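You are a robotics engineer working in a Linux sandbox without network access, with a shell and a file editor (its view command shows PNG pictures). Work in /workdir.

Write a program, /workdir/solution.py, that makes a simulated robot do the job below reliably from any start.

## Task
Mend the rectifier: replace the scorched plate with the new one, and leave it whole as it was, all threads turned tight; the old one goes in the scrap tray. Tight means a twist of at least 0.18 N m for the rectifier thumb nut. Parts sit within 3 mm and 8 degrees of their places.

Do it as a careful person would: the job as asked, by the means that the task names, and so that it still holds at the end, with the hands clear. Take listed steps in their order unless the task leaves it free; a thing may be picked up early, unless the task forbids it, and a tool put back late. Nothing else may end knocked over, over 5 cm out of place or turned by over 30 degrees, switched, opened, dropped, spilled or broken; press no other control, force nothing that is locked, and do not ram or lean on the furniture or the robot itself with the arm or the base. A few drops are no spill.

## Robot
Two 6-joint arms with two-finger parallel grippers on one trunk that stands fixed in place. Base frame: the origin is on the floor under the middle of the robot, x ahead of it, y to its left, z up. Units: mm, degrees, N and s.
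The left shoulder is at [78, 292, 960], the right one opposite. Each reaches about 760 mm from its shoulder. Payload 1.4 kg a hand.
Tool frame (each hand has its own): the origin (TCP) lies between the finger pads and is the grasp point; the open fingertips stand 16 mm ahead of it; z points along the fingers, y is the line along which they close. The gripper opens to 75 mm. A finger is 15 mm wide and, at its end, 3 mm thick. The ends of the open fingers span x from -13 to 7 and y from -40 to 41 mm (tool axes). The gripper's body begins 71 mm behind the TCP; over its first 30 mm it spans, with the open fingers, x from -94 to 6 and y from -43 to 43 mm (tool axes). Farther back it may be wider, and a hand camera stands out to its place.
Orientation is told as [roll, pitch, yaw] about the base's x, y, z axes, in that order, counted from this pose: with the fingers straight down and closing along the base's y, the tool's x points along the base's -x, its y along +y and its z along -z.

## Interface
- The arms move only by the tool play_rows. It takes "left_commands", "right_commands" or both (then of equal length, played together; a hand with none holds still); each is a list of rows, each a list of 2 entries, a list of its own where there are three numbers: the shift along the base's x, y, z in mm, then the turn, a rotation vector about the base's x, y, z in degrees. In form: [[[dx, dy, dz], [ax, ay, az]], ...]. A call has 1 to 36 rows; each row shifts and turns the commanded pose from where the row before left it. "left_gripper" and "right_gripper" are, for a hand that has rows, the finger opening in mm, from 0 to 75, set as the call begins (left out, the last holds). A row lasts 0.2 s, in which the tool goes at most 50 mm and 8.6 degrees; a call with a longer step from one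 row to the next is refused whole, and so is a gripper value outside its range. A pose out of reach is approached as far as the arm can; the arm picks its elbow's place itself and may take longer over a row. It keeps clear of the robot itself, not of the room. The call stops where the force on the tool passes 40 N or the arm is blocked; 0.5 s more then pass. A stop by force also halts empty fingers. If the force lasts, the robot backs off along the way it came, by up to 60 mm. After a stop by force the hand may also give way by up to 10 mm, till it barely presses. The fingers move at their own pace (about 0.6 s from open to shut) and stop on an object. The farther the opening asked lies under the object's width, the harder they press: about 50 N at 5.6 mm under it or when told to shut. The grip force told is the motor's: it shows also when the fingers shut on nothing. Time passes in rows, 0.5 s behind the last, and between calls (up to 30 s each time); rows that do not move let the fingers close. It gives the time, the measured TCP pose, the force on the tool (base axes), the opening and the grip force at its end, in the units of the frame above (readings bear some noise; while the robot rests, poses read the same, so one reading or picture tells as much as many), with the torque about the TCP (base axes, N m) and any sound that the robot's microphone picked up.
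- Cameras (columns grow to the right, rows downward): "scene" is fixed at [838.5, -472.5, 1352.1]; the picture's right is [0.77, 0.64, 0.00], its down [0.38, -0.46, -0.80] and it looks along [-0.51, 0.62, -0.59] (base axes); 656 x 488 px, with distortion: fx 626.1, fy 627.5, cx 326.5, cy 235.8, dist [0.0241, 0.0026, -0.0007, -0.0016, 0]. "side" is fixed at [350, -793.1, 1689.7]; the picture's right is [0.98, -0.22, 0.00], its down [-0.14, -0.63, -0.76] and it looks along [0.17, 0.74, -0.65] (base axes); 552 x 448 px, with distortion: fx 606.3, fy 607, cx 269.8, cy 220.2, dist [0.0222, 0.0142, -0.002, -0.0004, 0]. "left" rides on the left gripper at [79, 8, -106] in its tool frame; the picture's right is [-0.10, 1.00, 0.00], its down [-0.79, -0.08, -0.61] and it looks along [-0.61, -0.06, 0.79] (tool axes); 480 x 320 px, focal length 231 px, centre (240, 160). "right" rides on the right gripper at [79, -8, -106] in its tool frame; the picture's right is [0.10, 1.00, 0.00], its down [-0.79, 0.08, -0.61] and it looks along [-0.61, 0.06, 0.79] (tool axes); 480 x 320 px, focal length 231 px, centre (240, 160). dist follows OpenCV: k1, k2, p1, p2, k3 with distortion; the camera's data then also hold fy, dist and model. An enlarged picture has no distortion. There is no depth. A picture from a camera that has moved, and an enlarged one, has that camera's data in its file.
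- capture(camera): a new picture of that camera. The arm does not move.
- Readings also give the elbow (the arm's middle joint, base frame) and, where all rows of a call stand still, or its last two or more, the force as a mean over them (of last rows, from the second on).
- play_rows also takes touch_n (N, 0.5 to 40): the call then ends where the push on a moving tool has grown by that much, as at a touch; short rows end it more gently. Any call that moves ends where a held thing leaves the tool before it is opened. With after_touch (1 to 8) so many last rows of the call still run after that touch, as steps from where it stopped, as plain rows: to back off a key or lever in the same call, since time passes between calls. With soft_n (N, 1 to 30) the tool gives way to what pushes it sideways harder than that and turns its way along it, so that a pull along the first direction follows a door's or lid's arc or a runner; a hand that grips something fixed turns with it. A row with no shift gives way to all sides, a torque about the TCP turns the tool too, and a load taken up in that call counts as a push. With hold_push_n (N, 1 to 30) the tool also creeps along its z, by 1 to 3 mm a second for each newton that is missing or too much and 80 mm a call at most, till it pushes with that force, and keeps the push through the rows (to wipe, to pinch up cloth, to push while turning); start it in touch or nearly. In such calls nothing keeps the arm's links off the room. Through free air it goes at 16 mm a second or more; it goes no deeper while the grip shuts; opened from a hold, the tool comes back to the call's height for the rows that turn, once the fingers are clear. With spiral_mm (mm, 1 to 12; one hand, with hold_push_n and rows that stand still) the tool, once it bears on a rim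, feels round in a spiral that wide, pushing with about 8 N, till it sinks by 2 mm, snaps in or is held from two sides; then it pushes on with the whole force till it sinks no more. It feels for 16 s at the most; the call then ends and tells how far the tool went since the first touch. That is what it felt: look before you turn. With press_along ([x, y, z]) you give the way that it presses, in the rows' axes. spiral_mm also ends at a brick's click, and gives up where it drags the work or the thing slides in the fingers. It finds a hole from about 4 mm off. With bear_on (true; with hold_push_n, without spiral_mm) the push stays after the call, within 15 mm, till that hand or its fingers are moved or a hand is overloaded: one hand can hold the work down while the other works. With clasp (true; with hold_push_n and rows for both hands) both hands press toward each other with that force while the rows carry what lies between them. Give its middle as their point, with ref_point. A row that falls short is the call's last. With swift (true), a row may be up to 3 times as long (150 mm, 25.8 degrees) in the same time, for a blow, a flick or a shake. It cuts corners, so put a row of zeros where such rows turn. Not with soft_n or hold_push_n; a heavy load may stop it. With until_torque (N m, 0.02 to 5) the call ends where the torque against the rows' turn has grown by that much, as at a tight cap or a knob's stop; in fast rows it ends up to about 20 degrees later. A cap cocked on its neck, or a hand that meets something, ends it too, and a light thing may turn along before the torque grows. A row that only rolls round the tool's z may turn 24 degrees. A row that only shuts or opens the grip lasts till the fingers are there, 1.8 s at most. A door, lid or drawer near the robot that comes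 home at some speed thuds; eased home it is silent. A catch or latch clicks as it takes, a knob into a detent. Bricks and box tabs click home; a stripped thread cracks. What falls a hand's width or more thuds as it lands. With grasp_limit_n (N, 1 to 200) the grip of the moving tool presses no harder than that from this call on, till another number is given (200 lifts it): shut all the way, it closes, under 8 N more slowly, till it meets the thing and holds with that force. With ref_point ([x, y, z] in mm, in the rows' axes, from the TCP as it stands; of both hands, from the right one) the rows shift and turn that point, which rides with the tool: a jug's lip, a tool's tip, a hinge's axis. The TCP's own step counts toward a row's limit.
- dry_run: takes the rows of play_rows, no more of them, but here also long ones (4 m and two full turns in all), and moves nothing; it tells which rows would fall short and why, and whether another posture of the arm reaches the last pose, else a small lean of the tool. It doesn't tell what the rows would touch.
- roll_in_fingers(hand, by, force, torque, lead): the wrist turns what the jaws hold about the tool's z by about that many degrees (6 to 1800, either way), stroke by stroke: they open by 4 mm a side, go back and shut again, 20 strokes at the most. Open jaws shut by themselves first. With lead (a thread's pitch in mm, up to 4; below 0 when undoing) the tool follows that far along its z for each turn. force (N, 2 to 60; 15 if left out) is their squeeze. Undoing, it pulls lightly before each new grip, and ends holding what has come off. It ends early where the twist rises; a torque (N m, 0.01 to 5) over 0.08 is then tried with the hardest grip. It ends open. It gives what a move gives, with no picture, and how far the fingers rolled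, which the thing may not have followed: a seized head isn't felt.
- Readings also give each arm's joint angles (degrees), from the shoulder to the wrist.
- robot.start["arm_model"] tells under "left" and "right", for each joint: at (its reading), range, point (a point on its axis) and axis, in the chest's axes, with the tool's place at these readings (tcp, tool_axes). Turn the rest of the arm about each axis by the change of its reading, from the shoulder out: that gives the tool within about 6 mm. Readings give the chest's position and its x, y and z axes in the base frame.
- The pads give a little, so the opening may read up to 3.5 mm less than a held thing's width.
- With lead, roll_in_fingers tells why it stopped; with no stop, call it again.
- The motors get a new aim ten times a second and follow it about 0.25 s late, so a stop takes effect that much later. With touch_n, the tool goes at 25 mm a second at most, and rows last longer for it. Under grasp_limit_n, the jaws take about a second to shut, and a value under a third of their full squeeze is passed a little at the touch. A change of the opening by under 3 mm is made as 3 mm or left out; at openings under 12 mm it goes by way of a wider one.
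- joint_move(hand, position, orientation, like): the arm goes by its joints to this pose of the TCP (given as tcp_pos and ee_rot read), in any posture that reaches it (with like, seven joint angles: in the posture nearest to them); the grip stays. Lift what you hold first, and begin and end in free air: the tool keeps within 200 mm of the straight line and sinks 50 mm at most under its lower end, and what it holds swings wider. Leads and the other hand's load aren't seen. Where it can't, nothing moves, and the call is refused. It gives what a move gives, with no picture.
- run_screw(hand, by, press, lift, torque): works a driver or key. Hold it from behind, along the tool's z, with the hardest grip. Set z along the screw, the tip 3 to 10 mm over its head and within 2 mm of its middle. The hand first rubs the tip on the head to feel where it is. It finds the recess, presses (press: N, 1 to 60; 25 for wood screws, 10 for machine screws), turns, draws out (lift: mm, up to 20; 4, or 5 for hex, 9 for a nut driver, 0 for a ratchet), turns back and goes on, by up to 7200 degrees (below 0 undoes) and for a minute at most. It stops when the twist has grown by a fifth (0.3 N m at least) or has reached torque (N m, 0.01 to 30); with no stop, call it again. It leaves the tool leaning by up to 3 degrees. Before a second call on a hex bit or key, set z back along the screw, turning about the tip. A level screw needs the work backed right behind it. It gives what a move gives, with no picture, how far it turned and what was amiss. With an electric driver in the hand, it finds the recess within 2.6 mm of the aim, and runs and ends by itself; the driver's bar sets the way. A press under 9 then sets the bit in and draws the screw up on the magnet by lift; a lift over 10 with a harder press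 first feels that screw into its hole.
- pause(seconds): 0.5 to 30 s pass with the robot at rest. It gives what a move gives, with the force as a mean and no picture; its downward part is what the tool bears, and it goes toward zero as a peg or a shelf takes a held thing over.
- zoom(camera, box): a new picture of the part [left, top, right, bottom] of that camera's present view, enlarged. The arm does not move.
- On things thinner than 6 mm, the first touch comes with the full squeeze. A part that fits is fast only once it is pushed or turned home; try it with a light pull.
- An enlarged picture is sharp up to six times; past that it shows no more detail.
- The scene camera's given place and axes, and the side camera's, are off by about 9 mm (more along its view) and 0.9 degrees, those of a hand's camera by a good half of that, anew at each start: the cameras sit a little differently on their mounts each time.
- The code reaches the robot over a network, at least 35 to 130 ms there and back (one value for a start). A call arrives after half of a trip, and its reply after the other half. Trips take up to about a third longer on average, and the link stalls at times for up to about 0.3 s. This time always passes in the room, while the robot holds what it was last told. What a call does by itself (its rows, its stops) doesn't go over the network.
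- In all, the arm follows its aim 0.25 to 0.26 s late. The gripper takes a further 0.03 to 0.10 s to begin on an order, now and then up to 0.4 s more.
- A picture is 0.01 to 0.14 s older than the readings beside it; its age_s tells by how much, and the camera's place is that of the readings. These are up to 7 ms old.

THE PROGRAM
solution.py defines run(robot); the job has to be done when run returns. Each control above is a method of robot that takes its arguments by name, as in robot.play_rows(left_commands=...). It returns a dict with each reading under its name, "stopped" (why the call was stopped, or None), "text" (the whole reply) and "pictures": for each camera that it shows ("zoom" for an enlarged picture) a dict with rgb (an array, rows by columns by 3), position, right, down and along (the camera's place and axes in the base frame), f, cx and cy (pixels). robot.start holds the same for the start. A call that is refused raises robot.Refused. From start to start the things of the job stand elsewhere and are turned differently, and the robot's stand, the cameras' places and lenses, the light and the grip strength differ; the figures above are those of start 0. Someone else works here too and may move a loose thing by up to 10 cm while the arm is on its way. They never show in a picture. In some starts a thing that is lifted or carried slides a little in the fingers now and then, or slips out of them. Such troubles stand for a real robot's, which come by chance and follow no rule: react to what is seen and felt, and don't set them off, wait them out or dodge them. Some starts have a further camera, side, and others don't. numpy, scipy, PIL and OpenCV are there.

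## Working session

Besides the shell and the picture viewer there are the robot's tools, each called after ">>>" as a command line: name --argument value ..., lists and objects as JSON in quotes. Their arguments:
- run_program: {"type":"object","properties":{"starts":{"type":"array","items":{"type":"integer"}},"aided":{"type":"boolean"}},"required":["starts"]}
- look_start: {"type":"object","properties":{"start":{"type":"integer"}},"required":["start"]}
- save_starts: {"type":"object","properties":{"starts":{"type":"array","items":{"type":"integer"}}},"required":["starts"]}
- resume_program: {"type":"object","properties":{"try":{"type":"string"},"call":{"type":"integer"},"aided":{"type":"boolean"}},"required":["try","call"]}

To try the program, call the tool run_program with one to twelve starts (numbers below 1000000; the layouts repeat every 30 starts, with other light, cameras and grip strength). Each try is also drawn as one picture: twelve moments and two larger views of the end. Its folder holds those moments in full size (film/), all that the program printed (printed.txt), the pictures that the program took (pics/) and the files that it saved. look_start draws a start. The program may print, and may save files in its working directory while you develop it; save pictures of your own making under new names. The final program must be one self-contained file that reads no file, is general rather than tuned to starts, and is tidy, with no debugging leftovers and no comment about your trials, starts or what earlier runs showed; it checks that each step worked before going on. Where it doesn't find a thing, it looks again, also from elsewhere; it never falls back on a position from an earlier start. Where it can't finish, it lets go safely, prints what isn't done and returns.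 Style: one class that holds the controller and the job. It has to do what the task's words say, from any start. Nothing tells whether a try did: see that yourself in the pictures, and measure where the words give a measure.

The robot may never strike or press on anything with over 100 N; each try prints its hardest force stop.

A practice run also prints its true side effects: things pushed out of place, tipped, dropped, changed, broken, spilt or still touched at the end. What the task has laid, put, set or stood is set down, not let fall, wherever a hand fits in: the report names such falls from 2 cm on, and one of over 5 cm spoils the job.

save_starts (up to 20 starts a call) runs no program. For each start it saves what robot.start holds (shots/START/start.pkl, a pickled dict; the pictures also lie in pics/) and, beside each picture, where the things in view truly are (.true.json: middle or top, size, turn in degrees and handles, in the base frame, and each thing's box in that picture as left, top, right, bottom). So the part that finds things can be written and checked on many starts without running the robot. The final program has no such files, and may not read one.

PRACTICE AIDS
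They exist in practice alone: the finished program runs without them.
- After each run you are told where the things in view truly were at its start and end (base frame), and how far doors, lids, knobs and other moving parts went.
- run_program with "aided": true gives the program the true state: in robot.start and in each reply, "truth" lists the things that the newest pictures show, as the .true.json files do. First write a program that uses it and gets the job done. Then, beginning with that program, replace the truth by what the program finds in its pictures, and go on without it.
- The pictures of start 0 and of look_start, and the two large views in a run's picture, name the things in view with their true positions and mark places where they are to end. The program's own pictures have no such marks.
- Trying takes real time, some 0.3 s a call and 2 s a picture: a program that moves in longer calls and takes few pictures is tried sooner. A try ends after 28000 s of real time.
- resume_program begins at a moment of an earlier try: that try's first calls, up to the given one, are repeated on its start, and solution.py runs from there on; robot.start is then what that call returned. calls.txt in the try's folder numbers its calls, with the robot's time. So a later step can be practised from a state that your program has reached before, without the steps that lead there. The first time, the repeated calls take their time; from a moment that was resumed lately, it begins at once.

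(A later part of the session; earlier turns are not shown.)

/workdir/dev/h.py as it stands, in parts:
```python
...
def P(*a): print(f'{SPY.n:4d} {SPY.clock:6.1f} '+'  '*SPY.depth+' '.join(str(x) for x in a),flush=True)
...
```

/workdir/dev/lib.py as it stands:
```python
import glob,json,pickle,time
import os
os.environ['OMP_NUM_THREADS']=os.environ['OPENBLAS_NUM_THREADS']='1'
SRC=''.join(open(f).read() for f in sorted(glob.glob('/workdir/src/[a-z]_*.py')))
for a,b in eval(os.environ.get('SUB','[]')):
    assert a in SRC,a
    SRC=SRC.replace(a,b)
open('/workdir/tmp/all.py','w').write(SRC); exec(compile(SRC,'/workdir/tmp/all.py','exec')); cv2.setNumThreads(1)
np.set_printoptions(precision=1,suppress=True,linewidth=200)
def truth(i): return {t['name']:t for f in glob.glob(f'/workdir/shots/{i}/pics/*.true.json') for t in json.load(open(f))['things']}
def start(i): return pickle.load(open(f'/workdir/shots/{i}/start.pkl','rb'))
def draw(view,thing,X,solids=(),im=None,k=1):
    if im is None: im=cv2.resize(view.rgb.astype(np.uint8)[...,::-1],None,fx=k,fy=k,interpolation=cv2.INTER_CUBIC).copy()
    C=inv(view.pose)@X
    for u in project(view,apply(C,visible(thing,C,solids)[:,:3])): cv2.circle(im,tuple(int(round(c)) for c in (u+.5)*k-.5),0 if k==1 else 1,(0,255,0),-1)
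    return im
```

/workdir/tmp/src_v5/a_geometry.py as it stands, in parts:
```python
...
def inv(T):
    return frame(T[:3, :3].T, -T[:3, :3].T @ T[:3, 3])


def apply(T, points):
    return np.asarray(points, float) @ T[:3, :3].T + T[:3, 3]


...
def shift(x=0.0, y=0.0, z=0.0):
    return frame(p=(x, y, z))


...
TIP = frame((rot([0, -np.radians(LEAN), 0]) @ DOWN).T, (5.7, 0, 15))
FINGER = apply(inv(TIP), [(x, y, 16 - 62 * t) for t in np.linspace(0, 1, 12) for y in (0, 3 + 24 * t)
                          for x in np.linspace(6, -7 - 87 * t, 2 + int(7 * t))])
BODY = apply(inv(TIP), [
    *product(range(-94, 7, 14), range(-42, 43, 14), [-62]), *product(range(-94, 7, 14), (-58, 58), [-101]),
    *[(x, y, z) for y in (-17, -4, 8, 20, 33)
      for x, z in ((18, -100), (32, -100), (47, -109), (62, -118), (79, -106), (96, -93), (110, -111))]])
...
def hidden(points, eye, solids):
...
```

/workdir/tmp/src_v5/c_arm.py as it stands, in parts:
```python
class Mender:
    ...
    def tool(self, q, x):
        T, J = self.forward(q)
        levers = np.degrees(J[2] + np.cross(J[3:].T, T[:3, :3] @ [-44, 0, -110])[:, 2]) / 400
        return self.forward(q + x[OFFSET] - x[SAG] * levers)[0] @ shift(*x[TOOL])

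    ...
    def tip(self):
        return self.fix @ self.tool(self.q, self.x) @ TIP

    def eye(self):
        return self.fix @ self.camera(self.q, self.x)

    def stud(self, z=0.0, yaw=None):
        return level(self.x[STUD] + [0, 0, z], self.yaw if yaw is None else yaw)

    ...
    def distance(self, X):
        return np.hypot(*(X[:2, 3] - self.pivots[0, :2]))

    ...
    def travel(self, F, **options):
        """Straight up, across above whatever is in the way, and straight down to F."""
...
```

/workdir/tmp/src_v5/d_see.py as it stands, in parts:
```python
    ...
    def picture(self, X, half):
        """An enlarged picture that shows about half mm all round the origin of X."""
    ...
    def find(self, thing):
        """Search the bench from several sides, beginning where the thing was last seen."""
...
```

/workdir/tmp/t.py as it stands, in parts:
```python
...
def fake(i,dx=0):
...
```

```bash
cd /workdir && grep -n -m1 'Trouble' runs/032_start141/printed.txt; awk '/Trouble/{exit} {print}' runs/032_start141/printed.txt | tail -40 | cut -c1-220
```

```text
113:Trouble: stopped in row 11 (left hand): the held thing left the tool; the commanded pose is now the measured one
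 108  232.1         < comes_off 124.8 9.6 -> False tip S[ -1.9  -2.4 129.6]y55 gap 24.6 F [3.0, -1.9, 2.4] T 0.01
 110  238.7         < stroke -70.4 9.6 124.8 0 -> None tip S[ -3.4  -3.3 129.4]y54 gap 24.6 F [-1.2, -0.2, 0.0] T -0.01
 112  241.8         < comes_off 125.0 9.6 -> False tip S[ -3.2  -3.1 129.6]y54 gap 24.6 F [2.8, 0.0, 0.9] T 0.02
 114  244.8         stack [515.7  32.4 739.2] d [0.  0.1 0.1] fix [-0.  -0.   0.4] yaw -44.8 (-1, 0, 1) q=0.94
 114  244.8         < see_on_stud view thumb nut -> S[  0.    0.  125.6]y0 
 116  248.9         < settle S[ -3.6   1.7 130.6]y-26 (2.5,2.5,2.2) -> None tip S[ -4.2   1.2 131.3]y-26 gap 43.8 F [1.6, -0.3, 0.9] T -0.02
 117  252.5         < stroke -70.4 9.6 125.6 0 -> None tip S[ -3.2  -2.7 131.5]y53 gap 24.1 F [-1.2, -0.7, -0.2] T -0.05
 119  255.7         < comes_off 125.8 9.6 -> False tip S[ -3.1  -3.1 131.7]y54 gap 24.1 F [-0.5, 0.5, 0.7] T 0.02
 122  262.2         < settle S[ -3.6   1.7 130.8]y-26 (2.5,2.5,2.2) -> None tip S[ -4.3   2.  129.5]y-26 gap 44.1 F [-2.8, 1.7, -0.6] T 0.0
 123  265.8         < stroke -70.4 9.6 125.8 0 -> None tip S[ -3.3  -3.  131. ]y53 gap 24.6 F [-3.7, 1.5, 0.6] T -0.1
 125  268.9         < comes_off 126.0 9.6 -> False tip S[ -3.1  -3.2 131.2]y54 gap 24.6 F [3.6, -3.7, 4.5] T 0.0
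 127  276.0         < stroke -70.4 9.6 126.0 0 -> None tip S[ -3.3  -3.8 131.3]y53 gap 24.6 F [0.1, 0.1, 1.0] T -0.06
 129  279.1         < comes_off 126.2 9.6 -> False tip S[ -3.5  -3.4 131.4]y55 gap 24.6 F [5.1, -3.4, 4.3] T 0.01
 131  282.1         stack [515.7  32.4 739.4] d [-0.   0.   0.2] fix [-0.  -0.   0.7] yaw -44.8 (-1, 0, 1) q=0.94
 131  282.1         < see_on_stud view thumb nut -> S[  0.   0. 126.]y-0 
 132  286.2         < stroke -70.4 9.6 126.0 0 -> None tip S[ -2.3  -2.8 133. ]y53 gap 24.1 F [-0.8, -0.1, 0.5] T -0.03
 134  289.4         < comes_off 126.2 9.6 -> False tip S[ -2.4  -2.8 133.2]y54 gap 24.1 F [2.1, -2.3, 3.6] T 0.02
 136  295.9         < stroke -70.4 9.6 126.2 0 -> None tip S[ -3.2  -2.9 132.1]y54 gap 24.6 F [-3.4, 2.0, -0.3] T -0.04
 138  299.2         < comes_off 126.5 9.6 -> False tip S[ -2.9  -2.9 132.1]y54 gap 24.6 F [-0.6, 0.4, 1.2] T -0.03
 140  305.8         < stroke -70.4 9.6 126.5 0 -> None tip S[ -2.6  -3.1 132.2]y54 gap 24.6 F [-1.5, -0.3, -0.2] T -0.04
 142  308.9         < comes_off 126.7 9.6 -> False tip S[ -2.7  -2.8 132.5]y55 gap 24.6 F [4.1, -4.0, 5.0] T 0.04
 144  311.9         stack [515.8  32.1 739.4] d [ 0.1 -0.3  0. ] fix [-0.1  0.2  0. ] yaw -44.9 (-1, 0, 1) q=0.93
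 144  311.9         < see_on_stud view thumb nut -> S[  0.    0.  126.2]y0 
 146  317.6         < stroke -70.4 9.6 126.2 0 -> None tip S[ -3.1  -2.9 132.7]y54 gap 24.1 F [-3.8, 2.1, 0.4] T 0.0
 148  320.7         < comes_off 126.4 9.6 -> False tip S[ -3.1  -3.  133. ]y54 gap 24.1 F [5.2, -2.9, 4.8] T 0.05
 152  329.5         < settle S[ -3.6   1.7 131.4]y-26 (2.5,2.5,2.2) -> None tip S[ -4.5   1.8 130. ]y-26 gap 44.1 F [-3.3, 1.6, -1.5] T -0.01
 153  333.1         < stroke -70.4 9.6 126.4 0 -> None tip S[ -3.2  -3.5 130.6]y54 gap 24.6 F [-3.1, 1.5, 0.4] T -0.04
 155  336.2         < comes_off 126.6 9.6 -> False tip S[ -3.4  -2.6 130.9]y55 gap 24.6 F [3.4, -1.5, 0.8] T 0.04
 158  344.1         < stroke -70.4 9.6 126.6 0 -> None tip S[ -3.4  -3.3 132.7]y54 gap 24.6 F [1.3, -0.1, 1.6] T -0.05
 160  347.2         < comes_off 126.8 9.6 -> False tip S[ -3.6  -2.9 132.9]y55 gap 24.6 F [4.0, -3.0, 4.8] T 0.01
 162  350.2         stack [515.8  32.4 739.4] d [-0.1  0.3  0.1] fix [ 0.  -0.1  0.3] yaw -44.8 (-1, 0, 1) q=0.93
 162  350.2         < see_on_stud view thumb nut -> S[  0.    0.  126.9]y0 
 163  354.6         < stroke -70.4 9.6 126.9 0 -> None tip S[ -1.4  -3.4 137.5]y54 gap 24.1 F [-1.4, 1.6, -0.1] T -0.03
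 165  357.9         < comes_off 127.0 9.6 -> True tip S[ -2.1  -2.4 152.3]y55 gap 24.1 F [0.4, -1.2, 0.4] T -0.01
 166  359.2       < lift_off  -> None tip S[ -4.8  -2.9 148.2]y55 gap 24.1 F [2.0, -1.0, -0.5] T 0.02
 166  359.2     park thumb nut
 167  362.9       !! play_rows stopped in row 11 (left hand): the held thing left the tool; the commanded pose is now the measured one ['heard: thud, thud, thud']
 167  362.9     XX park thumb nut RuntimeError('stopped in row 11 (left hand): the held thing left the tool; the commanded pose is now the measured one') tip S[-51.6 -78.4 117.6]y15 gap 18.3 F [0.7, -0.4, -0.3] T -0.02
 167  362.9   XX bring thumb nut park RuntimeError('stopped in row 11 (left hand): the held thing left the tool; the commanded pose is now the measured one') tip S[-51.6 -78.4 117.6]y15 gap 18.3 F [0.7, -0.4, -0.3] T -0.
 167  362.9 XX take_apart  RuntimeError('stopped in row 11 (left hand): the held thing left the tool; the commanded pose is now the measured one') tip S[-51.6 -78.4 117.6]y15 gap 18.3 F [0.7, -0.4, -0.3] T -0.02
```

```bash
cd /workdir && awk '/Trouble/{exit} {print}' runs/032_start120/printed.txt | grep -v 'bench plate 100' | tail -50 | cut -c1-220
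```

```text
 199  434.4     pick_up new plate
 199  434.4       < way_to_grip new plate -> (S[-149.2   -2.9   15.3]y0,G[-4.   0.   1.8]y0p0,72) 
 201  440.4       bench new plate 20 True S[-149.2   -2.9   15.3]y0 -> S[-152.3   -4.1   16.9]y0 q=0.93
 203  444.4       < settle S[-155.8   -4.2   23.1]y0 (1.6,2.0,2.0) -> None tip S[-154.5   -5.7   22.1]y0 gap 71.6 F [-0.2, -0.7, 0.4] T -0.01
 205  447.5       < grasp new plate S[-151.8   -4.2   16.3]y0 G[-4.   0.   1.8]y0p0 -> None tip S[-156.3   -4.7   17.5]y0 gap 49.0 F [-1.5, -0.2, 0.9] T 0.0
 205  447.5     put_on new plate
 207  451.6       stack [546.  147.1 739.8] d [-0.5  0.2 -0.3] fix [ 0.3 -0.1 -0.7] yaw -44.5 (-1, 0, 1) q=0.93
 208  451.6       load [ 0.1 -0.1  1.2] [0.3 0.3 0.2] q=0.88
 209  454.4       < settle S[ -4.1   0.1 142.6]y-0 (1.1,1.1,3.5) -> None tip S[ -5.1   0.6 143.9]y-0 gap 49.0 F [-3.3, 0.4, -0.5] T 0.01
 210  456.6       < lower 129.0 -44.5 (0,0) -> True tip S[ -3.    1.3 132.7]y-0 gap 49.0 F [2.0, -0.7, 0.2] T 0.0
 211  458.6       < lower 117.6 -44.5 (0,0) 4 -> True tip S[ -3.8   0.8 119.1]y-0 gap 49.0 F [1.7, 0.3, -0.3] T 0.01
 212  460.6       < lower 106.2 -44.5 (0,0) 4 -> True tip S[ -3.7   0.3 107.3]y-0 gap 49.0 F [-0.5, 0.9, -0.3] T -0.03
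 213  462.3       < lower 94.8 -44.5 (0,0) 4 -> True tip S[-3.6 -0.3 94.5]y-0 gap 49.0 F [-2.3, 0.8, -0.6] T -0.03
 214  464.1       < lower 83.4 -44.5 (0,0) 4 -> True tip S[-4.2 -0.  81.9]y-0 gap 49.0 F [-1.9, 0.6, 0.1] T -0.02
 215  465.9       < lower 72.0 -44.5 (0,0) 4 -> True tip S[-3.7  0.4 71.9]y-0 gap 49.0 F [-1.6, 0.8, 0.5] T 0.03
 216  467.3       < release  -> None tip S[-3.7  0.6 71.9]y-0 gap 71.6 F [-1.6, 0.3, -0.6] T 0.02
 218  468.9       stack [546.6 147.3 739.5] d [ 0.6  0.2 -0.3] fix [-0.3 -0.1 -0.4] yaw -44.5 (-1, 0, 1) q=0.92
 218  468.9       < see_on_stud view new plate -> S[ 0.  0. 72.]y0 
 218  468.9   bring spacer put_on
 218  468.9     pick_up spacer
 218  468.9       < way_to_grip spacer -> (S[ 52.7 -84.4   0.4]y1,G[-4.   0.   2.8]y0p0,38) 
 220  476.4       bench spacer 20 True S[ 52.7 -84.4   0.4]y1 -> S[ 51.9 -86.1  -0.3]y1 q=0.67
 222  480.6       < settle S[ 47.7 -86.1   7.7]y1 (1.6,2.0,2.0) -> None tip S[ 46.9 -87.4   6.6]y1 gap 37.8 F [-2.8, 1.6, -0.5] T -0.01
 224  483.3       < grasp spacer S[ 51.7 -86.1  -0.1]y1 G[-4.   0.   2.8]y0p0 -> None tip S[ 49.7 -86.5   4.8]y1 gap 14.0 F [0.7, -1.4, -0.1] T -0.02
 224  483.3     put_on spacer
 226  487.9       stack [547.1 147.9 739.6] d [0.5 0.7 0.1] fix [-0.3 -0.3 -1. ] yaw -44.5 (-1, 0, 1) q=0.93
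 227  487.9       load [-2.3 -0.3 -2.2] [-0.1  1.2 -0. ] q=0.74
 229  493.0       < settle S[ -1.7  -0.6 147.1]y30 (1.1,1.1,3.5) -> None tip S[ -1.6  -1.1 146.7]y30 gap 14.0 F [0.6, -1.1, 0.2] T 0.01
 230  495.2       < lower 129.0 -14.5 (0,0) -> True tip S[ -2.1  -1.3 130.7]y30 gap 14.0 F [-1.5, 1.2, -1.0] T 0.0
 231  497.0       < lower 116.8 -14.5 (0,0) 4 -> True tip S[ -0.9  -0.4 121.8]y30 gap 14.0 F [-1.1, -0.1, 0.8] T 0.01
 232  498.9       < lower 104.5 -14.5 (0,0) 4 -> True tip S[ -1.6  -1.1 109.7]y30 gap 14.0 F [-0.8, 0.5, 0.1] T 0.0
 233  500.9       < lower 92.2 -14.5 (0,0) 4 -> True tip S[-2.  -0.8 96.9]y30 gap 13.7 F [-0.1, 0.7, 0.2] T 0.02
 234  502.7       < lower 80.0 -14.5 (0,0) 4 -> True tip S[-2.  -0.5 85.9]y30 gap 13.7 F [0.9, -1.1, 0.5] T 0.02
 235  503.7       < release  -> None tip S[-2.1 -0.4 85.9]y30 gap 37.8 F [1.0, -0.5, 0.5] T 0.0
 237  505.3       stack [546.8 148.2 739.9] d [-0.3  0.2  0.3] fix [ 0.2 -0.1 -0.6] yaw -44.5 (-1, 0, 1) q=0.92
 237  505.3       < see_on_stud view spacer -> S[ 0.   0.  79.8]y-0 
 237  505.3   bring plate put_on
 237  505.3     pick_up plate
 237  505.3       < way_to_grip plate -> (S[-160.2  -95.8   -0.3]y1,G[-4.   0.   1.8]y0p0,72) 
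 239  511.2       bench plate 20 False S[-160.2  -95.8   -0.3]y1 -> S[-187.6  -91.1    5.7]y10 q=0.17
 240  511.2       bench plate 60 False S[-160.2  -95.8   -0.3]y1 -> S[-217.8  -94.4    0.2]y10 q=0.31
 240  511.2       find plate
 323  601.0         look_closely plate 0.5
 325  608.1           bench plate 30 False S[147.2 -65.    4.6]y15 -> S[147.4 -65.4   5.3]y15 q=0.42
 326  608.1           bench plate 60 False S[147.2 -65.    4.6]y15 -> S[145.5 -65.8   3.4]y15 q=0.42
 326  608.1         < look_closely  -> False 
 328  612.3       XX find plate RuntimeError('the plate was not found') tip S[  59.6 -114.2  157.9]y27 gap 71.6 F [-2.1, 1.2, -1.8] T -0.02
 328  612.3     XX pick_up plate RuntimeError('the plate was not found') tip S[  59.6 -114.2  157.9]y27 gap 71.6 F [-2.1, 1.2, -1.8] T -0.02
 328  612.3   XX bring plate put_on RuntimeError('the plate was not found') tip S[  59.6 -114.2  157.9]y27 gap 71.6 F [-2.1, 1.2, -1.8] T -0.02
 328  612.3 XX put_together  RuntimeError('the plate was not found') tip S[  59.6 -114.2  157.9]y27 gap 71.6 F [-2.1, 1.2, -1.8] T -0.02
```

```bash
cd /workdir && grep -n -B14 -A22 'Trouble: something' runs/032_start147/printed.txt | cut -c1-190; echo ......; grep -n -B16 -A14 'Trouble: the scorched' runs/032_start147/printed.txt | grep -v 'plate 100'| cut -c1-190
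```

```text
128- 164  333.6     park insulator
129- 166  339.9       < release  -> None tip S[ -95.5 -141.3    3. ]y-23 gap 46.0 F [0.2, -0.2, -1.6] T -0.02
130- 168  341.6       bench insulator 12 True S[ -91.7 -142.6    0. ]y-23 -> S[ -90.9 -142.8    0.8]y-23 q=0.91
131- 168  341.6   bring red lug park
132- 168  341.6     take_off red lug
133- 170  346.1       stack [426.7  65.8 737.6] d [-0.5 -0.3  0. ] fix [0.2 0.2 0.1] yaw -44.7 (-1, 0, 1) q=0.95
134- 170  346.1       < see_on_stud view red lug -> S[ 0.   0.  97.9]y1 
135- 172  350.7       stack [426.   64.8 737.4] d [-0.7 -0.9 -0.2] fix [ 0.3  0.5 -0.1] yaw -45.0 (-1, 0, 1) q=0.93
136- 174  354.6       < grasp red lug S[ 0.  -0.1 97.1]y2 G[ -4.  -13.5   2. ]y0p0 -> None tip S[ -3.5 -13.   97.5]y2 gap 47.7 F [1.0, -1.1, -0.4] T -0.01
137- 175  357.7       < lift_off  -> None tip S[ -3.1 -13.6 147.9]y2 gap 47.7 F [0.0, 0.0, -0.8] T 0.0
138- 175  357.7     park red lug
139- 176  362.3     XX park red lug RuntimeError('something lies in the way') tip S[ -53.2 -101.4    9.8]y0 gap 47.7 F [-0.8, 1.1, 5.7] T -0.01
140- 176  362.3   XX bring red lug park RuntimeError('something lies in the way') tip S[ -53.2 -101.4    9.8]y0 gap 47.7 F [-0.8, 1.1, 5.7] T -0.01
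141- 176  362.3 XX take_apart  RuntimeError('something lies in the way') tip S[ -53.2 -101.4    9.8]y0 gap 47.7 F [-0.8, 1.1, 5.7] T -0.01
142:Trouble: something lies in the way
143- 176  362.3 recover 
144- 176  362.3   let_go 
145- 176  362.3     park red lug
146- 178  367.1       < release  -> None tip S[   4.2 -109.3    3.8]y0 gap 70.8 F [0.2, 0.5, -0.8] T 0.02
147- 180  368.7       bench red lug 12 True S[  8.  -95.8   0. ]y0 -> S[  3.  -94.6   5.6]y0 q=0.72
148- 180  368.7 take_apart 
149- 180  368.7   bring plate park
150- 180  368.7     take_off plate
151- 182  373.7       stack [426.2  65.3 737.4] d [ 0.2  0.5 -0. ] fix [-0.1 -0.3 -0.2] yaw -44.9 (-1, 0, 1) q=0.95
152- 182  373.7       < see_on_stud view plate -> S[ 0.  0. 88.]y-0 
153- 184  378.3       stack [426.6  65.7 737.2] d [ 0.3  0.4 -0.2] fix [-0.2 -0.2  0.2] yaw -44.7 (-1, 0, 1) q=0.94
154- 186  382.1       < grasp plate S[ 0.   0.  87.5]y-0 G[-4.   0.   1.8]y0p0 -> None tip S[-3.9  0.3 90.2]y-0 gap 48.8 F [0.7, -0.3, 0.8] T -0.01
155- 187  385.6       < lift_off  -> None tip S[ -4.1   0.8 147.9]y-0 gap 48.8 F [2.4, -1.4, 0.2] T -0.02
156- 187  385.6     park plate
157- 189  391.4       < release  -> None tip S[  51.3 -103.6    4.2]y0 gap 71.7 F [0.5, 0.0, 0.0] T -0.01
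158- 191  393.1       bench plate 12 True S[  55.  -103.6    0. ]y0 -> S[  55.2 -102.4    1.9]y0 q=0.94
159- 191  393.1   bring spacer park
160- 191  393.1     take_off spacer
161- 193  397.7       stack [422.8  67.1 735.8] d [-3.8  1.4 -1.4] fix [ 0.7 -0.3 -4.2] yaw -45.1 None q=0.88
162- 193  397.7       < see_on_stud view spacer -> S[ 0.  0. 83.]y-0 
163- 195  401.2       stack [423.7  66.5 735.6] d [ 1.  -0.6 -0.2] fix [-0.4  0.3 -1.1] yaw -44.6 None q=0.89
164- 197  404.7       < grasp spacer S[ 0.   0.  79.5]y30 G[-4.   0.   2.8]y0p0 -> None tip S[-4.  -1.6 82.3]y29 gap 14.1 F [0.6, -0.1, 0.4] T 0.05
......
171- 202  416.3     take_off scorched plate
172- 204  420.8       stack [425.4  65.8 736.4] d [ 1.7 -0.8  0.8] fix [-0.8  0.3  0.6] yaw -44.7 None q=0.94
173- 204  420.8       < see_on_stud view scorched plate -> S[ 0.  0. 72.]y-0 
174- 206  426.0       stack [425.8  65.1 735.5] d [ 0.4 -0.6 -1. ] fix [-0.2  0.4  1. ] yaw -44.8 None q=0.83
175- 208  429.8       < grasp scorched plate S[ 0.   0.  71.5]y0 G[-4.   0.   1.8]y0p0 -> None tip S[-4.8 -0.5 73.3]y-0 gap 48.8 F [1.0, -0.4, -0.2] T 0.0
176- 209  433.7       < lift_off  -> None tip S[ -4.8   0.4 148.1]y-0 gap 48.8 F [0.4, -0.3, 0.1] T -0.02
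177- 209  433.7     scrap scorched plate
178- 209  433.7       < pose_in_tray  -> S[172.8 -66.5  13.3]y2 
179- 211  438.1       bench scrap tray 40 True S[177.8 -66.3   2.2]y-4 -> S[175.3 -67.1   1.3]y-4 q=0.61
180- 212  438.1       load [ 0.3 -0.1  1.9] [0.9 0.2 0.1] q=0.80
181- 212  438.1       < pose_in_tray  -> S[171.9 -67.2   9.8]y2 
182- 214  443.1       < release 58 -> None tip S[172.1 -65.9  14.3]y2 gap 57.9 F [0.1, 0.3, 0.1] T 0.01
183- 216  445.5       bench scorched plate 30 True S[176.4 -65.8   4. ]y2 -> S[210.6 -64.1   6.3]y2 q=0.55
184- 216  445.5     XX scrap scorched plate RuntimeError('the scorched plate does not show in the tray') tip S[139.7 -65.1  58.3]y3 gap 57.9 F [-1.6, 2.0, -1.2] T -0.02
185- 216  445.5   XX bring scorched plate scrap RuntimeError('the scorched plate does not show in the tray') tip S[139.7 -65.1  58.3]y3 gap 57.9 F [-1.6, 2.0, -1.2] T -0.02
186- 216  445.5 XX scrap_old_plate  RuntimeError('the scorched plate does not show in the tray') tip S[139.7 -65.1  58.3]y3 gap 57.9 F [-1.6, 2.0, -1.2] T -0.02
187:Trouble: the scorched plate does not show in the tray
188- 216  445.5 recover 
189- 216  445.5   let_go 
190- 220  453.1   stack [426.1  65.8 735.5] d [0.3 0.7 0. ] fix [-0.2 -0.3 -0.6] yaw -44.7 (-1, 0, 1) q=0.93
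191- 221  453.1   find scorched plate
193- 223  458.2     look_closely scorched plate 0.6
194- 225  462.5       bench scorched plate 30 True S[175.8 -66.2   4.7]y2 -> S[176.8 -65.9   4.7]y2 q=0.87
195- 225  462.5     < look_closely  -> True 
196- 225  462.5 scrap_old_plate 
197- 225  462.5 put_together 
198- 225  462.5   bring new plate put_on
199- 225  462.5     pick_up new plate
200- 225  462.5       < way_to_grip new plate -> (S[-149.3   -3.3   18.1]y-0,G[-4.   0.   1.8]y0p0,72) 
201- 227  468.2       bench new plate 20 True S[-149.3   -3.3   18.1]y-0 -> S[-150.9   -5.3   16.5]y-0 q=0.94
```

```bash
cd /workdir && cat dev/vm.py && awk '/Trouble/{exit} {print}' runs/032_start120/printed.txt | grep 'bench plate 100' | head -36 | cut -c1-120
```

```text
import sys,pickle,glob; sys.path.insert(0,'/workdir/dev')
from lib import *
def load(run,n):
    d=pickle.load(open(f'/workdir/runs/{run}/v/{n:04d}.pkl','rb')); d['view']=SimpleNamespace(rgb=cv2.imdecode(d['jpg'],1).astype(np.float32),f=d['f'],centre=d['centre'],pose=d['pose']); return SimpleNamespace(**d)
def montage(ims,out,cols=3,w=520):
    ims=[cv2.resize(np.uint8(i),(w,w*i.shape[0]//i.shape[1]),interpolation=cv2.INTER_AREA) for i in ims]; h=max(i.shape[0] for i in ims)
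    M=np.zeros((h*((len(ims)+cols-1)//cols),w*cols,3),np.uint8)
    for k,i in enumerate(ims): M[k//cols*h:k//cols*h+i.shape[0],k%cols*w:k%cols*w+w]=i
    cv2.imwrite(out,M[...,::-1])
if __name__=='__main__':
    ims=[]
    for a in sys.argv[1:]:
        run,ns=a.split(':')
        for n in ns.split(','):
            d=load(run,int(n)); im=np.uint8(d.view.rgb).copy(); cv2.putText(im,f'{run[-7:]} {n}',(5,25),0,0.9,(255,0,0),2); ims.append(im); print(run,n,im.shape,d.q.round(1))
    montage(ims,'/workdir/tmp/m.png',3 if len(ims)>4 else 2,520 if len(ims)>4 else 720)
 242  516.2         bench plate 100 False S[-125.   -50.8    0. ]y27 -> S[-137.9  -13.5   -8.4]y90 q=0.29
 243  516.2         bench plate 100 False S[ -51.8 -193.1    0. ]y27 -> S[-36.  -92.6   8. ]y83 q=0.15
 244  516.2         bench plate 100 False S[-198.2   91.5    0. ]y27 -> S[-160.2    8.7   -8.1]y90 q=0.28
 245  516.2         bench plate 100 False S[17.3 22.4  0. ]y27 -> S[76.5 45.2  1.4]y92 q=0.48
 246  516.2         bench plate 100 False S[  90.5 -119.9    0. ]y27 -> S[ 65.8 -26.1  24.6]y89 q=0.24
 247  516.2         bench plate 100 False S[-55.9 164.7   0. ]y27 -> S[-122.8   96.9   24. ]y72 q=0.16
 249  523.5         bench plate 100 False S[-104.4  -41.4    0. ]y27 -> S[-135.4   12.   -12.3]y90 q=0.31
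 250  523.5         bench plate 100 False S[ -31.2 -183.7    0. ]y27 -> S[ -39.5 -111.    16. ]y110 q=0.14
 251  523.5         bench plate 100 False S[-177.6  100.9    0. ]y27 -> S[-135.2   12.3  -13.1]y90 q=0.32
 252  523.5         bench plate 100 False S[37.9 31.8  0. ]y27 -> S[42.  26.8 -2.7]y90 q=0.48
 253  523.5         bench plate 100 False S[ 111.1 -110.4    0. ]y27 -> S[127.   24.4  16. ]y89 q=0.24
 254  523.5         bench plate 100 False S[-35.3 174.1   0. ]y27 -> S[28.5 76.6 22.1]y36 q=0.17
 256  530.8         bench plate 100 False S[-109.7   -8.2    0. ]y27 -> S[-18.4  37.2   0.3]y90 q=0.16
 257  530.8         bench plate 100 False S[ -36.5 -150.5    0. ]y27 -> S[  2.5 -33.6  24.1]y91 q=0.18
 258  530.8         bench plate 100 False S[32.5 65.   0. ]y27 -> S[50.9 46.2 -9.9]y90 q=0.40
 259  530.8         bench plate 100 False S[105.7 -77.3   0. ]y27 -> S[147.7 -64.6   4.7]y105 q=0.37
 260  530.8         bench plate 100 False S[  36.7 -292.8    0. ]y27 -> S[ 155.2 -338.1    0.2]y90 q=0.12
 261  530.8         bench plate 100 False S[ 178.9 -219.6    0. ]y27 -> S[ 188.7 -278.7    8.1]y80 q=0.20
 263  538.6         bench plate 100 False S[  9.8 -84.1   0. ]y27 -> S[65.  12.7  3.1]y93 q=0.42
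 264  538.6         bench plate 100 False S[-63.4  58.2   0. ]y27 -> S[64.2 13.7  4.1]y89 q=0.44
 265  538.6         bench plate 100 False S[-136.6  200.5    0. ]y27 -> S[-104.3   98.9   24.1]y48 q=0.07
 266  538.6         bench plate 100 False S[152.  -10.9   0. ]y27 -> S[62.2 13.3  6.4]y89 q=0.40
 267  538.6         bench plate 100 False S[ 78.8 131.4   0. ]y27 -> S[62.1 13.3  6.7]y89 q=0.40
 268  538.6         bench plate 100 False S[  5.6 273.7   0. ]y27 -> S[-28.7 148.3  -7.9]y27 q=-0.01
 270  545.4         bench plate 100 False S[19.  23.9  0. ]y27 -> S[43.6  6.  13.3]y90 q=0.44
 271  545.4         bench plate 100 False S[  92.2 -118.4    0. ]y27 -> S[150.7 -64.   -0.1]y105 q=0.37
 272  545.4         bench plate 100 False S[-54.2 166.1   0. ]y27 -> S[-6.1 58.5 23.9]y90 q=0.14
 273  545.4         bench plate 100 False S[161.3  97.1   0. ]y27 -> S[146.2 -18.3  -7. ]y92 q=0.22
 274  545.4         bench plate 100 False S[234.5 -45.2   0. ]y27 -> S[148.4 -63.8   1.3]y105 q=0.39
 275  545.4         bench plate 100 False S[ 88.1 239.3   0. ]y27 -> S[29.3 92.1 15.9]y90 q=0.09
 277  553.5         bench plate 100 False S[ 6.6 51.2  0. ]y27 -> S[30.7 54.   0.1]y91 q=0.40
 278  553.5         bench plate 100 False S[ 79.8 -91.1   0. ]y27 -> S[145.9 -64.9   7. ]y105 q=0.46
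 279  553.5         bench plate 100 False S[ 153.  -233.3    0. ]y27 -> S[163.4 -93.4  23.9]y92 q=0.15
 280  553.5         bench plate 100 False S[148.9 124.4   0. ]y27 -> S[69.3 56.4 16. ]y90 q=0.21
 281  553.5         bench plate 100 False S[222.1 -17.8   0. ]y27 -> S[146.8 -64.5   6.5]y105 q=0.48
 282  553.5         bench plate 100 False S[ 295.3 -160.1    0. ]y27 -> S[288.7 -54.7  30.8]y91 q=0.29
```

```bash
cd /workdir && cat dev/lib.py && python dev/vm.py 032_start120:239,240,242,243,244,249 && echo ok
```

```text
import glob,json,pickle,time
import os
os.environ['OMP_NUM_THREADS']=os.environ['OPENBLAS_NUM_THREADS']='1'
SRC=''.join(open(f).read() for f in sorted(glob.glob('/workdir/src/[a-z]_*.py')))
for a,b in eval(os.environ.get('SUB','[]')):
    assert a in SRC,a
    SRC=SRC.replace(a,b)
open('/workdir/tmp/all.py','w').write(SRC); exec(compile(SRC,'/workdir/tmp/all.py','exec')); cv2.setNumThreads(1)
np.set_printoptions(precision=1,suppress=True,linewidth=200)
def truth(i): return {t['name']:t for f in glob.glob(f'/workdir/shots/{i}/pics/*.true.json') for t in json.load(open(f))['things']}
def start(i): return pickle.load(open(f'/workdir/shots/{i}/start.pkl','rb'))
def draw(view,thing,X,solids=(),im=None,k=1):
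    if im is None: im=cv2.resize(view.rgb.astype(np.uint8)[...,::-1],None,fx=k,fy=k,interpolation=cv2.INTER_CUBIC).copy()
    C=inv(view.pose)@X
    for u in project(view,apply(C,visible(thing,C,solids)[:,:3])): cv2.circle(im,tuple(int(round(c)) for c in (u+.5)*k-.5),0 if k==1 else 1,(0,255,0),-1)
    return im
032_start120 239 (320, 480, 3) [ 17.7  20.8 130.9   9.5  78.8 -20.5]
032_start120 240 (320, 480, 3) [ 17.7  20.8 130.9   9.5  78.8 -20.5]
032_start120 242 (320, 480, 3) [17.3 20.2 95.8 63.  87.4  2.8]
032_start120 243 (320, 480, 3) [17.3 20.2 95.8 63.  87.4  2.8]
032_start120 244 (320, 480, 3) [17.3 20.2 95.8 63.  87.4  2.8]
032_start120 249 (320, 480, 3) [ 17.2  14.  103.8  41.3  87.2   3.4]
ok
```

View /workdir/tmp/m.png

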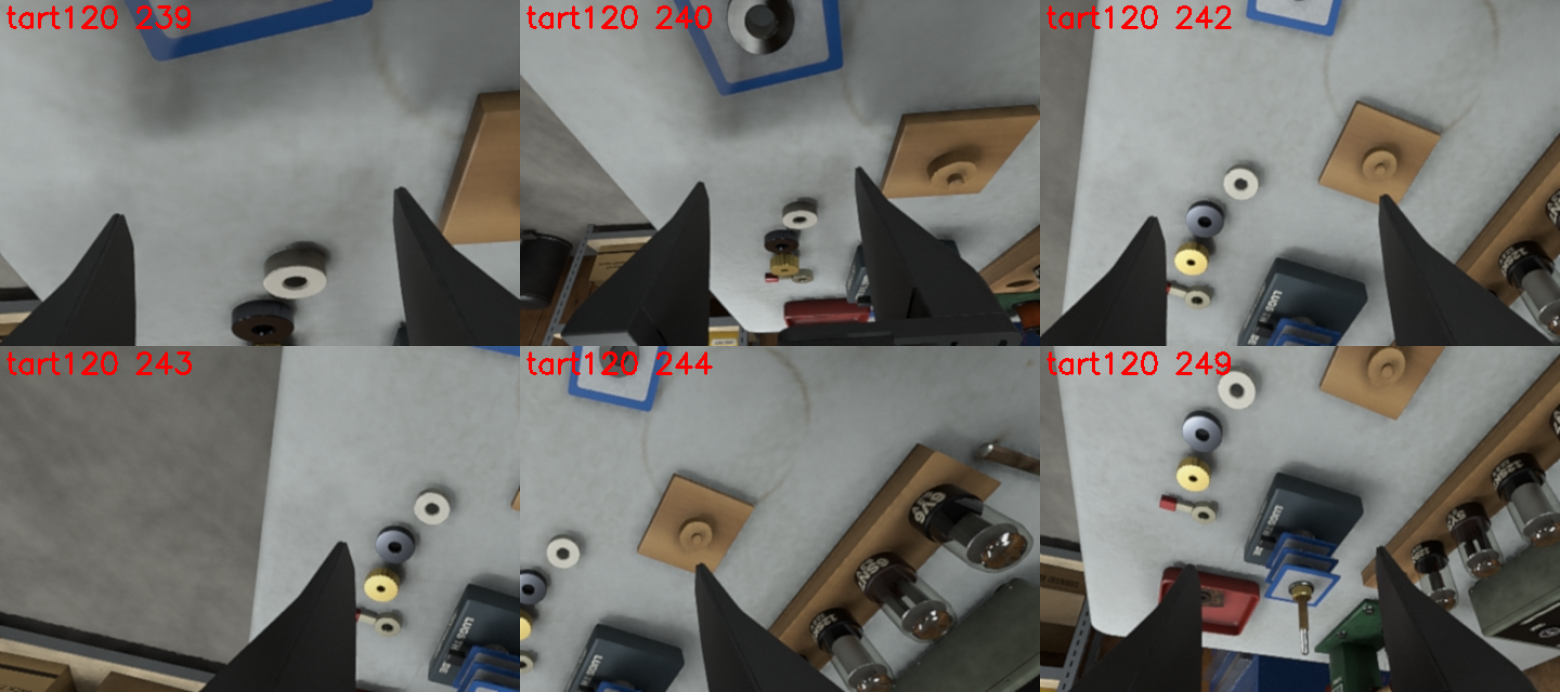

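```bash
cd /workdir && cat > tmp/cov.py <<'E'
"""coverage of find(): for how many pictures is each bench point searchable"""
import sys; sys.path.insert(0,'/workdir/dev'); sys.path.insert(0,'/workdir/tmp')
import t; from t import *
def cover(i,last=None,gap=72,r=25):
    m=t.m=fake(i); m.travel(m.stud(155),left_gripper=gap); thing=m.new; thing.last=None if last is None else m.stud()@shift(*last)
    gx,gy=np.meshgrid(np.arange(-320,241,10.),np.arange(-180,71,10.)); P=apply(m.stud(),np.c_[gx.ravel(),gy.ravel(),0*gx.ravel()+5]); cnt=np.zeros(len(P),int); first=np.full(len(P),99); n=[0,0]
    class R:
        Refused=KeyError
        def zoom(s,camera,box): s.box=box; raise StopIteration
    m.robot=R(); del m.picture
    def sob(thing,guess,half,lifts,least,avoid=()):
        if least<.55: raise KeyError
        n[0]+=1
        try: m.picture(guess@shift(z=5),min(half+thing.span+6,120))
        except StopIteration: pass
        l,tp,rr,b=m.robot.box; ok=np.all(abs(apply(inv(guess),P)[:,:2])<half,axis=1); E=inv(m.eye())
        mask=np.zeros((320,480),np.uint8)
        for side in (-1,1):
            c=apply(E@m.tip(),(FINGER+[0,m.gap/2,0])*[1,side,1]); cv2.fillConvexPoly(mask,cv2.convexHull(np.int32([240,160]+m.focal*c[:,:2]/np.maximum(c[:,2:],1))),1)
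        good=0
        for a in np.arange(8)*np.pi/4:
            Q=P+r*np.array([np.cos(a),np.sin(a),0]); c=apply(E,Q); uv=[240,160]+m.focal*c[:,:2]/np.maximum(c[:,2:],1)
            ins=(uv[:,0]>l)&(uv[:,0]<rr)&(uv[:,1]>tp)&(uv[:,1]<b)&(c[:,2]<400); u=np.clip(uv.astype(int),0,[479,319])
            good=good+(ins&(mask[u[:,1],u[:,0]]==0)&~hidden(apply(inv(m.stud()),Q),apply(inv(m.stud()),m.eye()[:3,3]),[((0,0),(50,40),0,24),((0,0),(25,25),24,95)]))
        ok&=good>=7; cnt[ok]+=1; first[ok]=np.minimum(first[ok],n[0]); return False
    m.see_on_bench=sob
    try: m.find(thing)
    except (KeyError,RuntimeError): pass
    d=np.hypot(*(P[:,:2]-m.pivots[0,:2]).T); rel=(d>170)&(d<660)&(P[:,0]>190)&~((abs(gx.ravel())<50+r)&(abs(gy.ravel())<40+r))
    return m,gx,cnt,rel,n[0]
if __name__=='__main__':
  for i in eval(sys.argv[1]):
    m,gx,cnt,rel,n=cover(i,r=float(sys.argv[3]) if len(sys.argv)>3 else 25)
    print(i,'pics',n,'uncovered %.1f%%'%(100*np.mean(cnt[rel]==0)),'once %.1f%%'%(100*np.mean(cnt[rel]==1)))
    if int(sys.argv[2]):
        for row in np.where(rel,cnt,-1).reshape(gx.shape)[::-2]: print(''.join(' ' if c<0 else '#' if c==0 else str(min(c,9)) for c in row))
E
python tmp/cov.py '[0,16,12,23]' 1
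```

```text
0 pics 36 uncovered 26.2% once 19.6%
#####1111111111112111235677733323222211113622            
######1111111111122233335               #22222           
#######111111122222223322               #224633          
########11222222222212224               22446644         
#########1222221111122333               222466633        
#########1111111111122233               113366642        
############1111111112223               4432244542       
############111111111122444455999995467655443355442      
#############11111111112246657867775444565544335544      
##############1111111124445333334555544456554433554      
###############1112222224442222234555544555554433666     
  #############1122222211222222223455554455655333366     
  ##############122111111122222222234446646655532223     
16 pics 36 uncovered 18.0% once 15.8%
#########111222222222333336755332344332233352222222##### 
  #######1222222222244222               111542222221#### 
    #####1221111111222334               ###22222222######
      #####11111111122333               #22222223312#####
       ####11111111122333               224446333333#####
        ###11111111122333               224448444333#####
        ###11111111122444               1336666333331####
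         ##111111111222666889999976566443336444222221####
           #12222222444533334677754456554335554222222####
             22222222443222234555544556554335544222221###
               111111222222233455544555554335554222221###
                 1111223322223455544556554335554423332###
                   11222333222235555455453333666633333###
12 pics 30 uncovered 32.1% once 19.8%
########111111112222233335675533234333223333             
########11222222222223332               1111#            
#########1222222111211222               #####1           
##########111111111222333               #####2           
###########11111111122333               #####2           
###########11111111122333               ###4444          
###########11111111122244               #224444          
############11111111122444689999974655533211222          
############11111122244555574467774444544322333          
############12222222244433222345554444544322233          
#############12222111122322223345554444444322332         
  ############111111112232222234555444444432223          
    ##########111111112223322222355554443311112          
23 pics 36 uncovered 16.8% once 21.8%
###1111111111112221112357775111222221###22212222332####  
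####111111111111221123357               222243333342#### 
#####11111111111122233335               1444663443331####
######1111111122224423224               22448863333221###
#######111122222222222334               222166662222221##
########11222221111122233               1233344544222221#
#########1121111111112223               66543355544222221
  ##########111111111122234455699999546565554333554422233
      #######11111111112224468746777543455655433355466333
         #####1111111111244533334445554345565544336666633
          #####111111122244452222334555544555453333666442
            ####11122222222222222233455554466655332224442
            #####1222221111222322222233466546663322221222
```

```bash
cd /workdir && cat > tmp/st.py <<'E'
import sys; sys.path.insert(0,'/workdir/dev'); sys.path.insert(0,'/workdir/tmp')
import t; from t import *
import re
for run,i,ns in (('032_start136',16,(12,13,15,79)),('032_start137',17,(13,14,65)),('032_start145',25,(12,13,70)),('032_start147',27,(12,13,75)),('032_start120',0,(334,335,469,470))):
    m=fake(i)
    for l in open(f'/workdir/runs/{run}/plays.txt'):
        n=int(l.split()[0])
        if n in ns:
            a=re.findall(r'\[([^\]]*)\]',l); q=np.array(a[0].split(),float); e=np.array(a[1].split(),float)
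            for nm,qq in (('is ',q),('aim',q-e)):
                F=m.tool(qq,m.x)@TIP; B=apply(F,BODY); k=B[:,0].argmin(); print(run,n,nm,qq,'tip',F[:3,3],'body',B[k])
m=fake(0); print(m.limits.T)
E
python tmp/st.py
```

```text
032_start136 12 is  [ 48.2 -26.3 139.7  43.6  88.6  -2. ] tip [194.  146.1 898.8] body [ 89.6 247.5 975.3]
032_start136 12 aim [ 53.9 -33.2 144.4  46.5  91.1   5.4] tip [162.  157.8 892.2] body [ 55.2 255.1 970.7]
032_start136 15 is  [ 47.3  -4.6 125.6  37.7  89.1  -2. ] tip [252.1  90.2 890.7] body [146.9 187.4 971.6]
032_start136 15 aim [ 50.8 -10.3 130.4  37.5  90.    2.4] tip [225.6  94.  892.2] body [118.6 191.2 970.6]
032_start136 79 is  [ 47.1 -28.9 140.8  44.5  89.9   1.7] tip [192.9 154.4 900.3] body [ 79.7 247.  975.6]
032_start136 79 aim [ 54.  -33.3 143.4  47.6  91.1   5.4] tip [162.2 157.5 896.8] body [ 55.3 254.9 975.1]
032_start137 13 is  [ 48.3 -25.5 139.1  44.7  91.4   0.1] tip [197.1 152.6 898.5] body [ 87.2 245.7 977.8]
032_start137 13 aim [ 53.7 -31.6 143.7  47.1  93.8   7. ] tip [167.5 163.2 891. ] body [ 55.4 252.2 971.9]
032_start137 65 is  [ 47.5 -27.5 140.8  45.   93.    4.5] tip [194.8 161.2 895.8] body [ 76.3 243.6 974.7]
032_start137 65 aim [ 54.4 -31.5 143.1  47.9  94.1   8. ] tip [166.2 162.  893.7] body [ 53.5 250.2 974.8]
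032_start145 12 is  [ 30.6 -28.3 141.1  45.8  83.7 -12. ] tip [219.1 195.1 896.4] body [105.4 284.1 975.2]
032_start145 12 aim [ 32.1 -32.7 144.4  47.4  83.8 -10.5] tip [199.8 200.4 890.6] body [ 87.2 289.5 970.8]
032_start145 70 is  [ 29.  -27.1 140.4  44.6  84.2  -8.6] tip [227.5 195.  897.3] body [106.7 275.  975.1]
032_start145 70 aim [ 33.  -32.8 143.5  48.3  84.3  -9.5] tip [198.5 198.6 894.5] body [ 85.7 287.1 975. ]
032_start147 12 is  [ 43.3 -22.1 137.8  48.4  89.9  -1.8] tip [198.  171.7 892.2] body [ 90.8 254.2 985.7]
032_start147 12 aim [ 47.5 -27.6 142.2  50.2  91.4   3. ] tip [171.7 181.  886.2] body [ 63.7 260.9 981.1]
032_start147 75 is  [ 39.7 -20.1 138.8  45.3  90.6   0.3] tip [210.6 177.1 882.7] body [ 95.3 248.3 975.9]
032_start147 75 aim [ 47.4 -27.7 141.7  50.8  91.5   3. ] tip [171.9 181.3 888.3] body [ 63.8 260.9 983.4]
032_start120 334 is  [32.1 54.2 39.1 65.4 92.3 16.9] tip [504.5  12.9 899.9] body [365.   39.5 982.8]
032_start120 334 aim [32.1 56.  36.  67.2 92.4 17.3] tip [505.9  12.4 897.9] body [366.9  37.6 982.1]
032_start120 469 is  [29.  70.8 33.7 54.9 87.6  3.5] tip [546.5  18.4 781.9] body [415.4  70.5 866.5]
032_start120 469 aim [29.  71.9 30.4 56.4 87.3  3.4] tip [550.7  15.6 787.7] body [418.9  68.7 870.3]
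[[-146.  -86.   25.  -86.    4. -116.]
 [ 171.  116.  173.   86.  176.  116.]]
```

```bash
cd /workdir && cat >> tmp/st.py <<'E'
print(m.pivots, m.axes)
import glob
# smallest body-shoulder distance among poses that were reached well
rows=[]
for f in glob.glob('/workdir/runs/03[12]_*/plays.txt'):
    for l in open(f):
        a=re.findall(r'\[([^\]]*)\]',l); q=np.array(a[0].split(),float); e=np.array(a[1].split(),float)
        if q[2]>128:
            F=m.tool(q,m.x)@TIP; B=apply(F,BODY); rows.append((np.linalg.norm(B-[78,292,960],axis=1).min(),abs(e).max(),q[2],F[2,3],m.distance(F),f[14:26],l.split()[0]))
for r in sorted(rows)[:45]: print('d %.0f err %.1f elbow %.0f z %.0f dist %.0f'%r[:5],r[5:])
E
python tmp/st.py | tail -58
```

```text
[[-146.  -86.   25.  -86.    4. -116.]
 [ 171.  116.  173.   86.  176.  116.]]
[[  60.1  300.1  919.3]
 [  78.3  291.7  960.2]
 [  99.4  282.  1223.2]
 [ 326.1  177.8 1260.1]
 [ 362.   161.3 1186. ]
 [ 326.2  178.1 1150.8]] [[ 0.   0.  -1. ]
 [ 0.4  0.9  0. ]
 [ 0.4  0.9  0. ]
 [ 0.4  0.9  0. ]
 [ 0.9 -0.4 -0. ]
 [-0.  -0.   1. ]]
d 32 err 4.4 elbow 141 z 896 dist 191 ('032_start145', '12')
d 35 err 6.9 elbow 141 z 896 dist 194 ('032_start137', '65')
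d 37 err 5.7 elbow 140 z 897 dist 198 ('032_start145', '70')
d 37 err 6.8 elbow 141 z 901 dist 197 ('032_start136', '79')
d 44 err 7.7 elbow 139 z 883 dist 194 ('032_start147', '75')
d 44 err 5.5 elbow 138 z 893 dist 188 ('032_start147', '12')
d 45 err 6.9 elbow 139 z 899 dist 202 ('032_start137', '13')
d 45 err 7.4 elbow 140 z 899 dist 204 ('032_start136', '12')
d 59 err 0.2 elbow 138 z 895 dist 222 ('031_start100', '17')
d 74 err 0.6 elbow 134 z 896 dist 232 ('032_start124', '40')
d 76 err 0.3 elbow 134 z 897 dist 235 ('031_start94/', '54')
d 76 err 0.2 elbow 134 z 899 dist 233 ('032_start124', '12')
d 77 err 0.2 elbow 134 z 895 dist 236 ('031_start94/', '12')
d 88 err 0.5 elbow 133 z 897 dist 251 ('031_start100', '67')
d 97 err 0.5 elbow 141 z 897 dist 178 ('032_start149', '40')
d 97 err 0.9 elbow 141 z 893 dist 175 ('031_start93/', '12')
d 98 err 0.5 elbow 142 z 893 dist 180 ('032_start149', '12')
d 100 err 0.4 elbow 141 z 893 dist 175 ('031_start93/', '38')
d 103 err 0.7 elbow 136 z 896 dist 216 ('031_start92/', '12')
d 104 err 0.5 elbow 139 z 885 dist 175 ('032_start143', '12')
d 104 err 0.5 elbow 137 z 897 dist 216 ('031_start92/', '66')
d 105 err 0.3 elbow 137 z 897 dist 217 ('032_start122', '62')
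d 105 err 0.5 elbow 139 z 889 dist 175 ('032_start143', '62')
d 105 err 0.5 elbow 137 z 892 dist 216 ('032_start122', '12')
d 109 err 0.3 elbow 128 z 886 dist 269 ('031_start102', '13')
d 111 err 0.5 elbow 136 z 893 dist 217 ('031_start99/', '40')
d 112 err 0.7 elbow 132 z 893 dist 244 ('032_start149', '42')
d 112 err 0.4 elbow 130 z 892 dist 244 ('031_start93/', '14')
d 113 err 0.4 elbow 135 z 893 dist 216 ('031_start99/', '12')
d 113 err 0.6 elbow 132 z 890 dist 247 ('032_start149', '14')
d 114 err 0.7 elbow 130 z 889 dist 244 ('031_start93/', '40')
d 115 err 0.3 elbow 129 z 894 dist 253 ('032_start120', '40')
d 117 err 0.6 elbow 129 z 890 dist 254 ('032_start120', '12')
d 117 err 0.3 elbow 129 z 893 dist 253 ('031_start90/', '40')
d 119 err 0.5 elbow 128 z 897 dist 255 ('031_start90/', '12')
d 126 err 0.6 elbow 128 z 893 dist 255 ('031_start98/', '38')
d 126 err 0.5 elbow 128 z 892 dist 255 ('031_start98/', '12')
d 129 err 0.4 elbow 128 z 892 dist 255 ('032_start128', '12')
d 130 err 0.4 elbow 128 z 891 dist 256 ('032_start128', '38')
d 135 err 0.8 elbow 150 z 763 dist 225 ('031_start99/', '120')
d 141 err 5.0 elbow 138 z 777 dist 262 ('031_start117', '439')
d 142 err 1.0 elbow 138 z 776 dist 259 ('032_start147', '226')
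d 142 err 4.1 elbow 138 z 774 dist 262 ('031_start117', '393')
d 143 err 4.5 elbow 138 z 775 dist 263 ('031_start117', '433')
d 143 err 4.6 elbow 138 z 776 dist 264 ('031_start117', '422')
```

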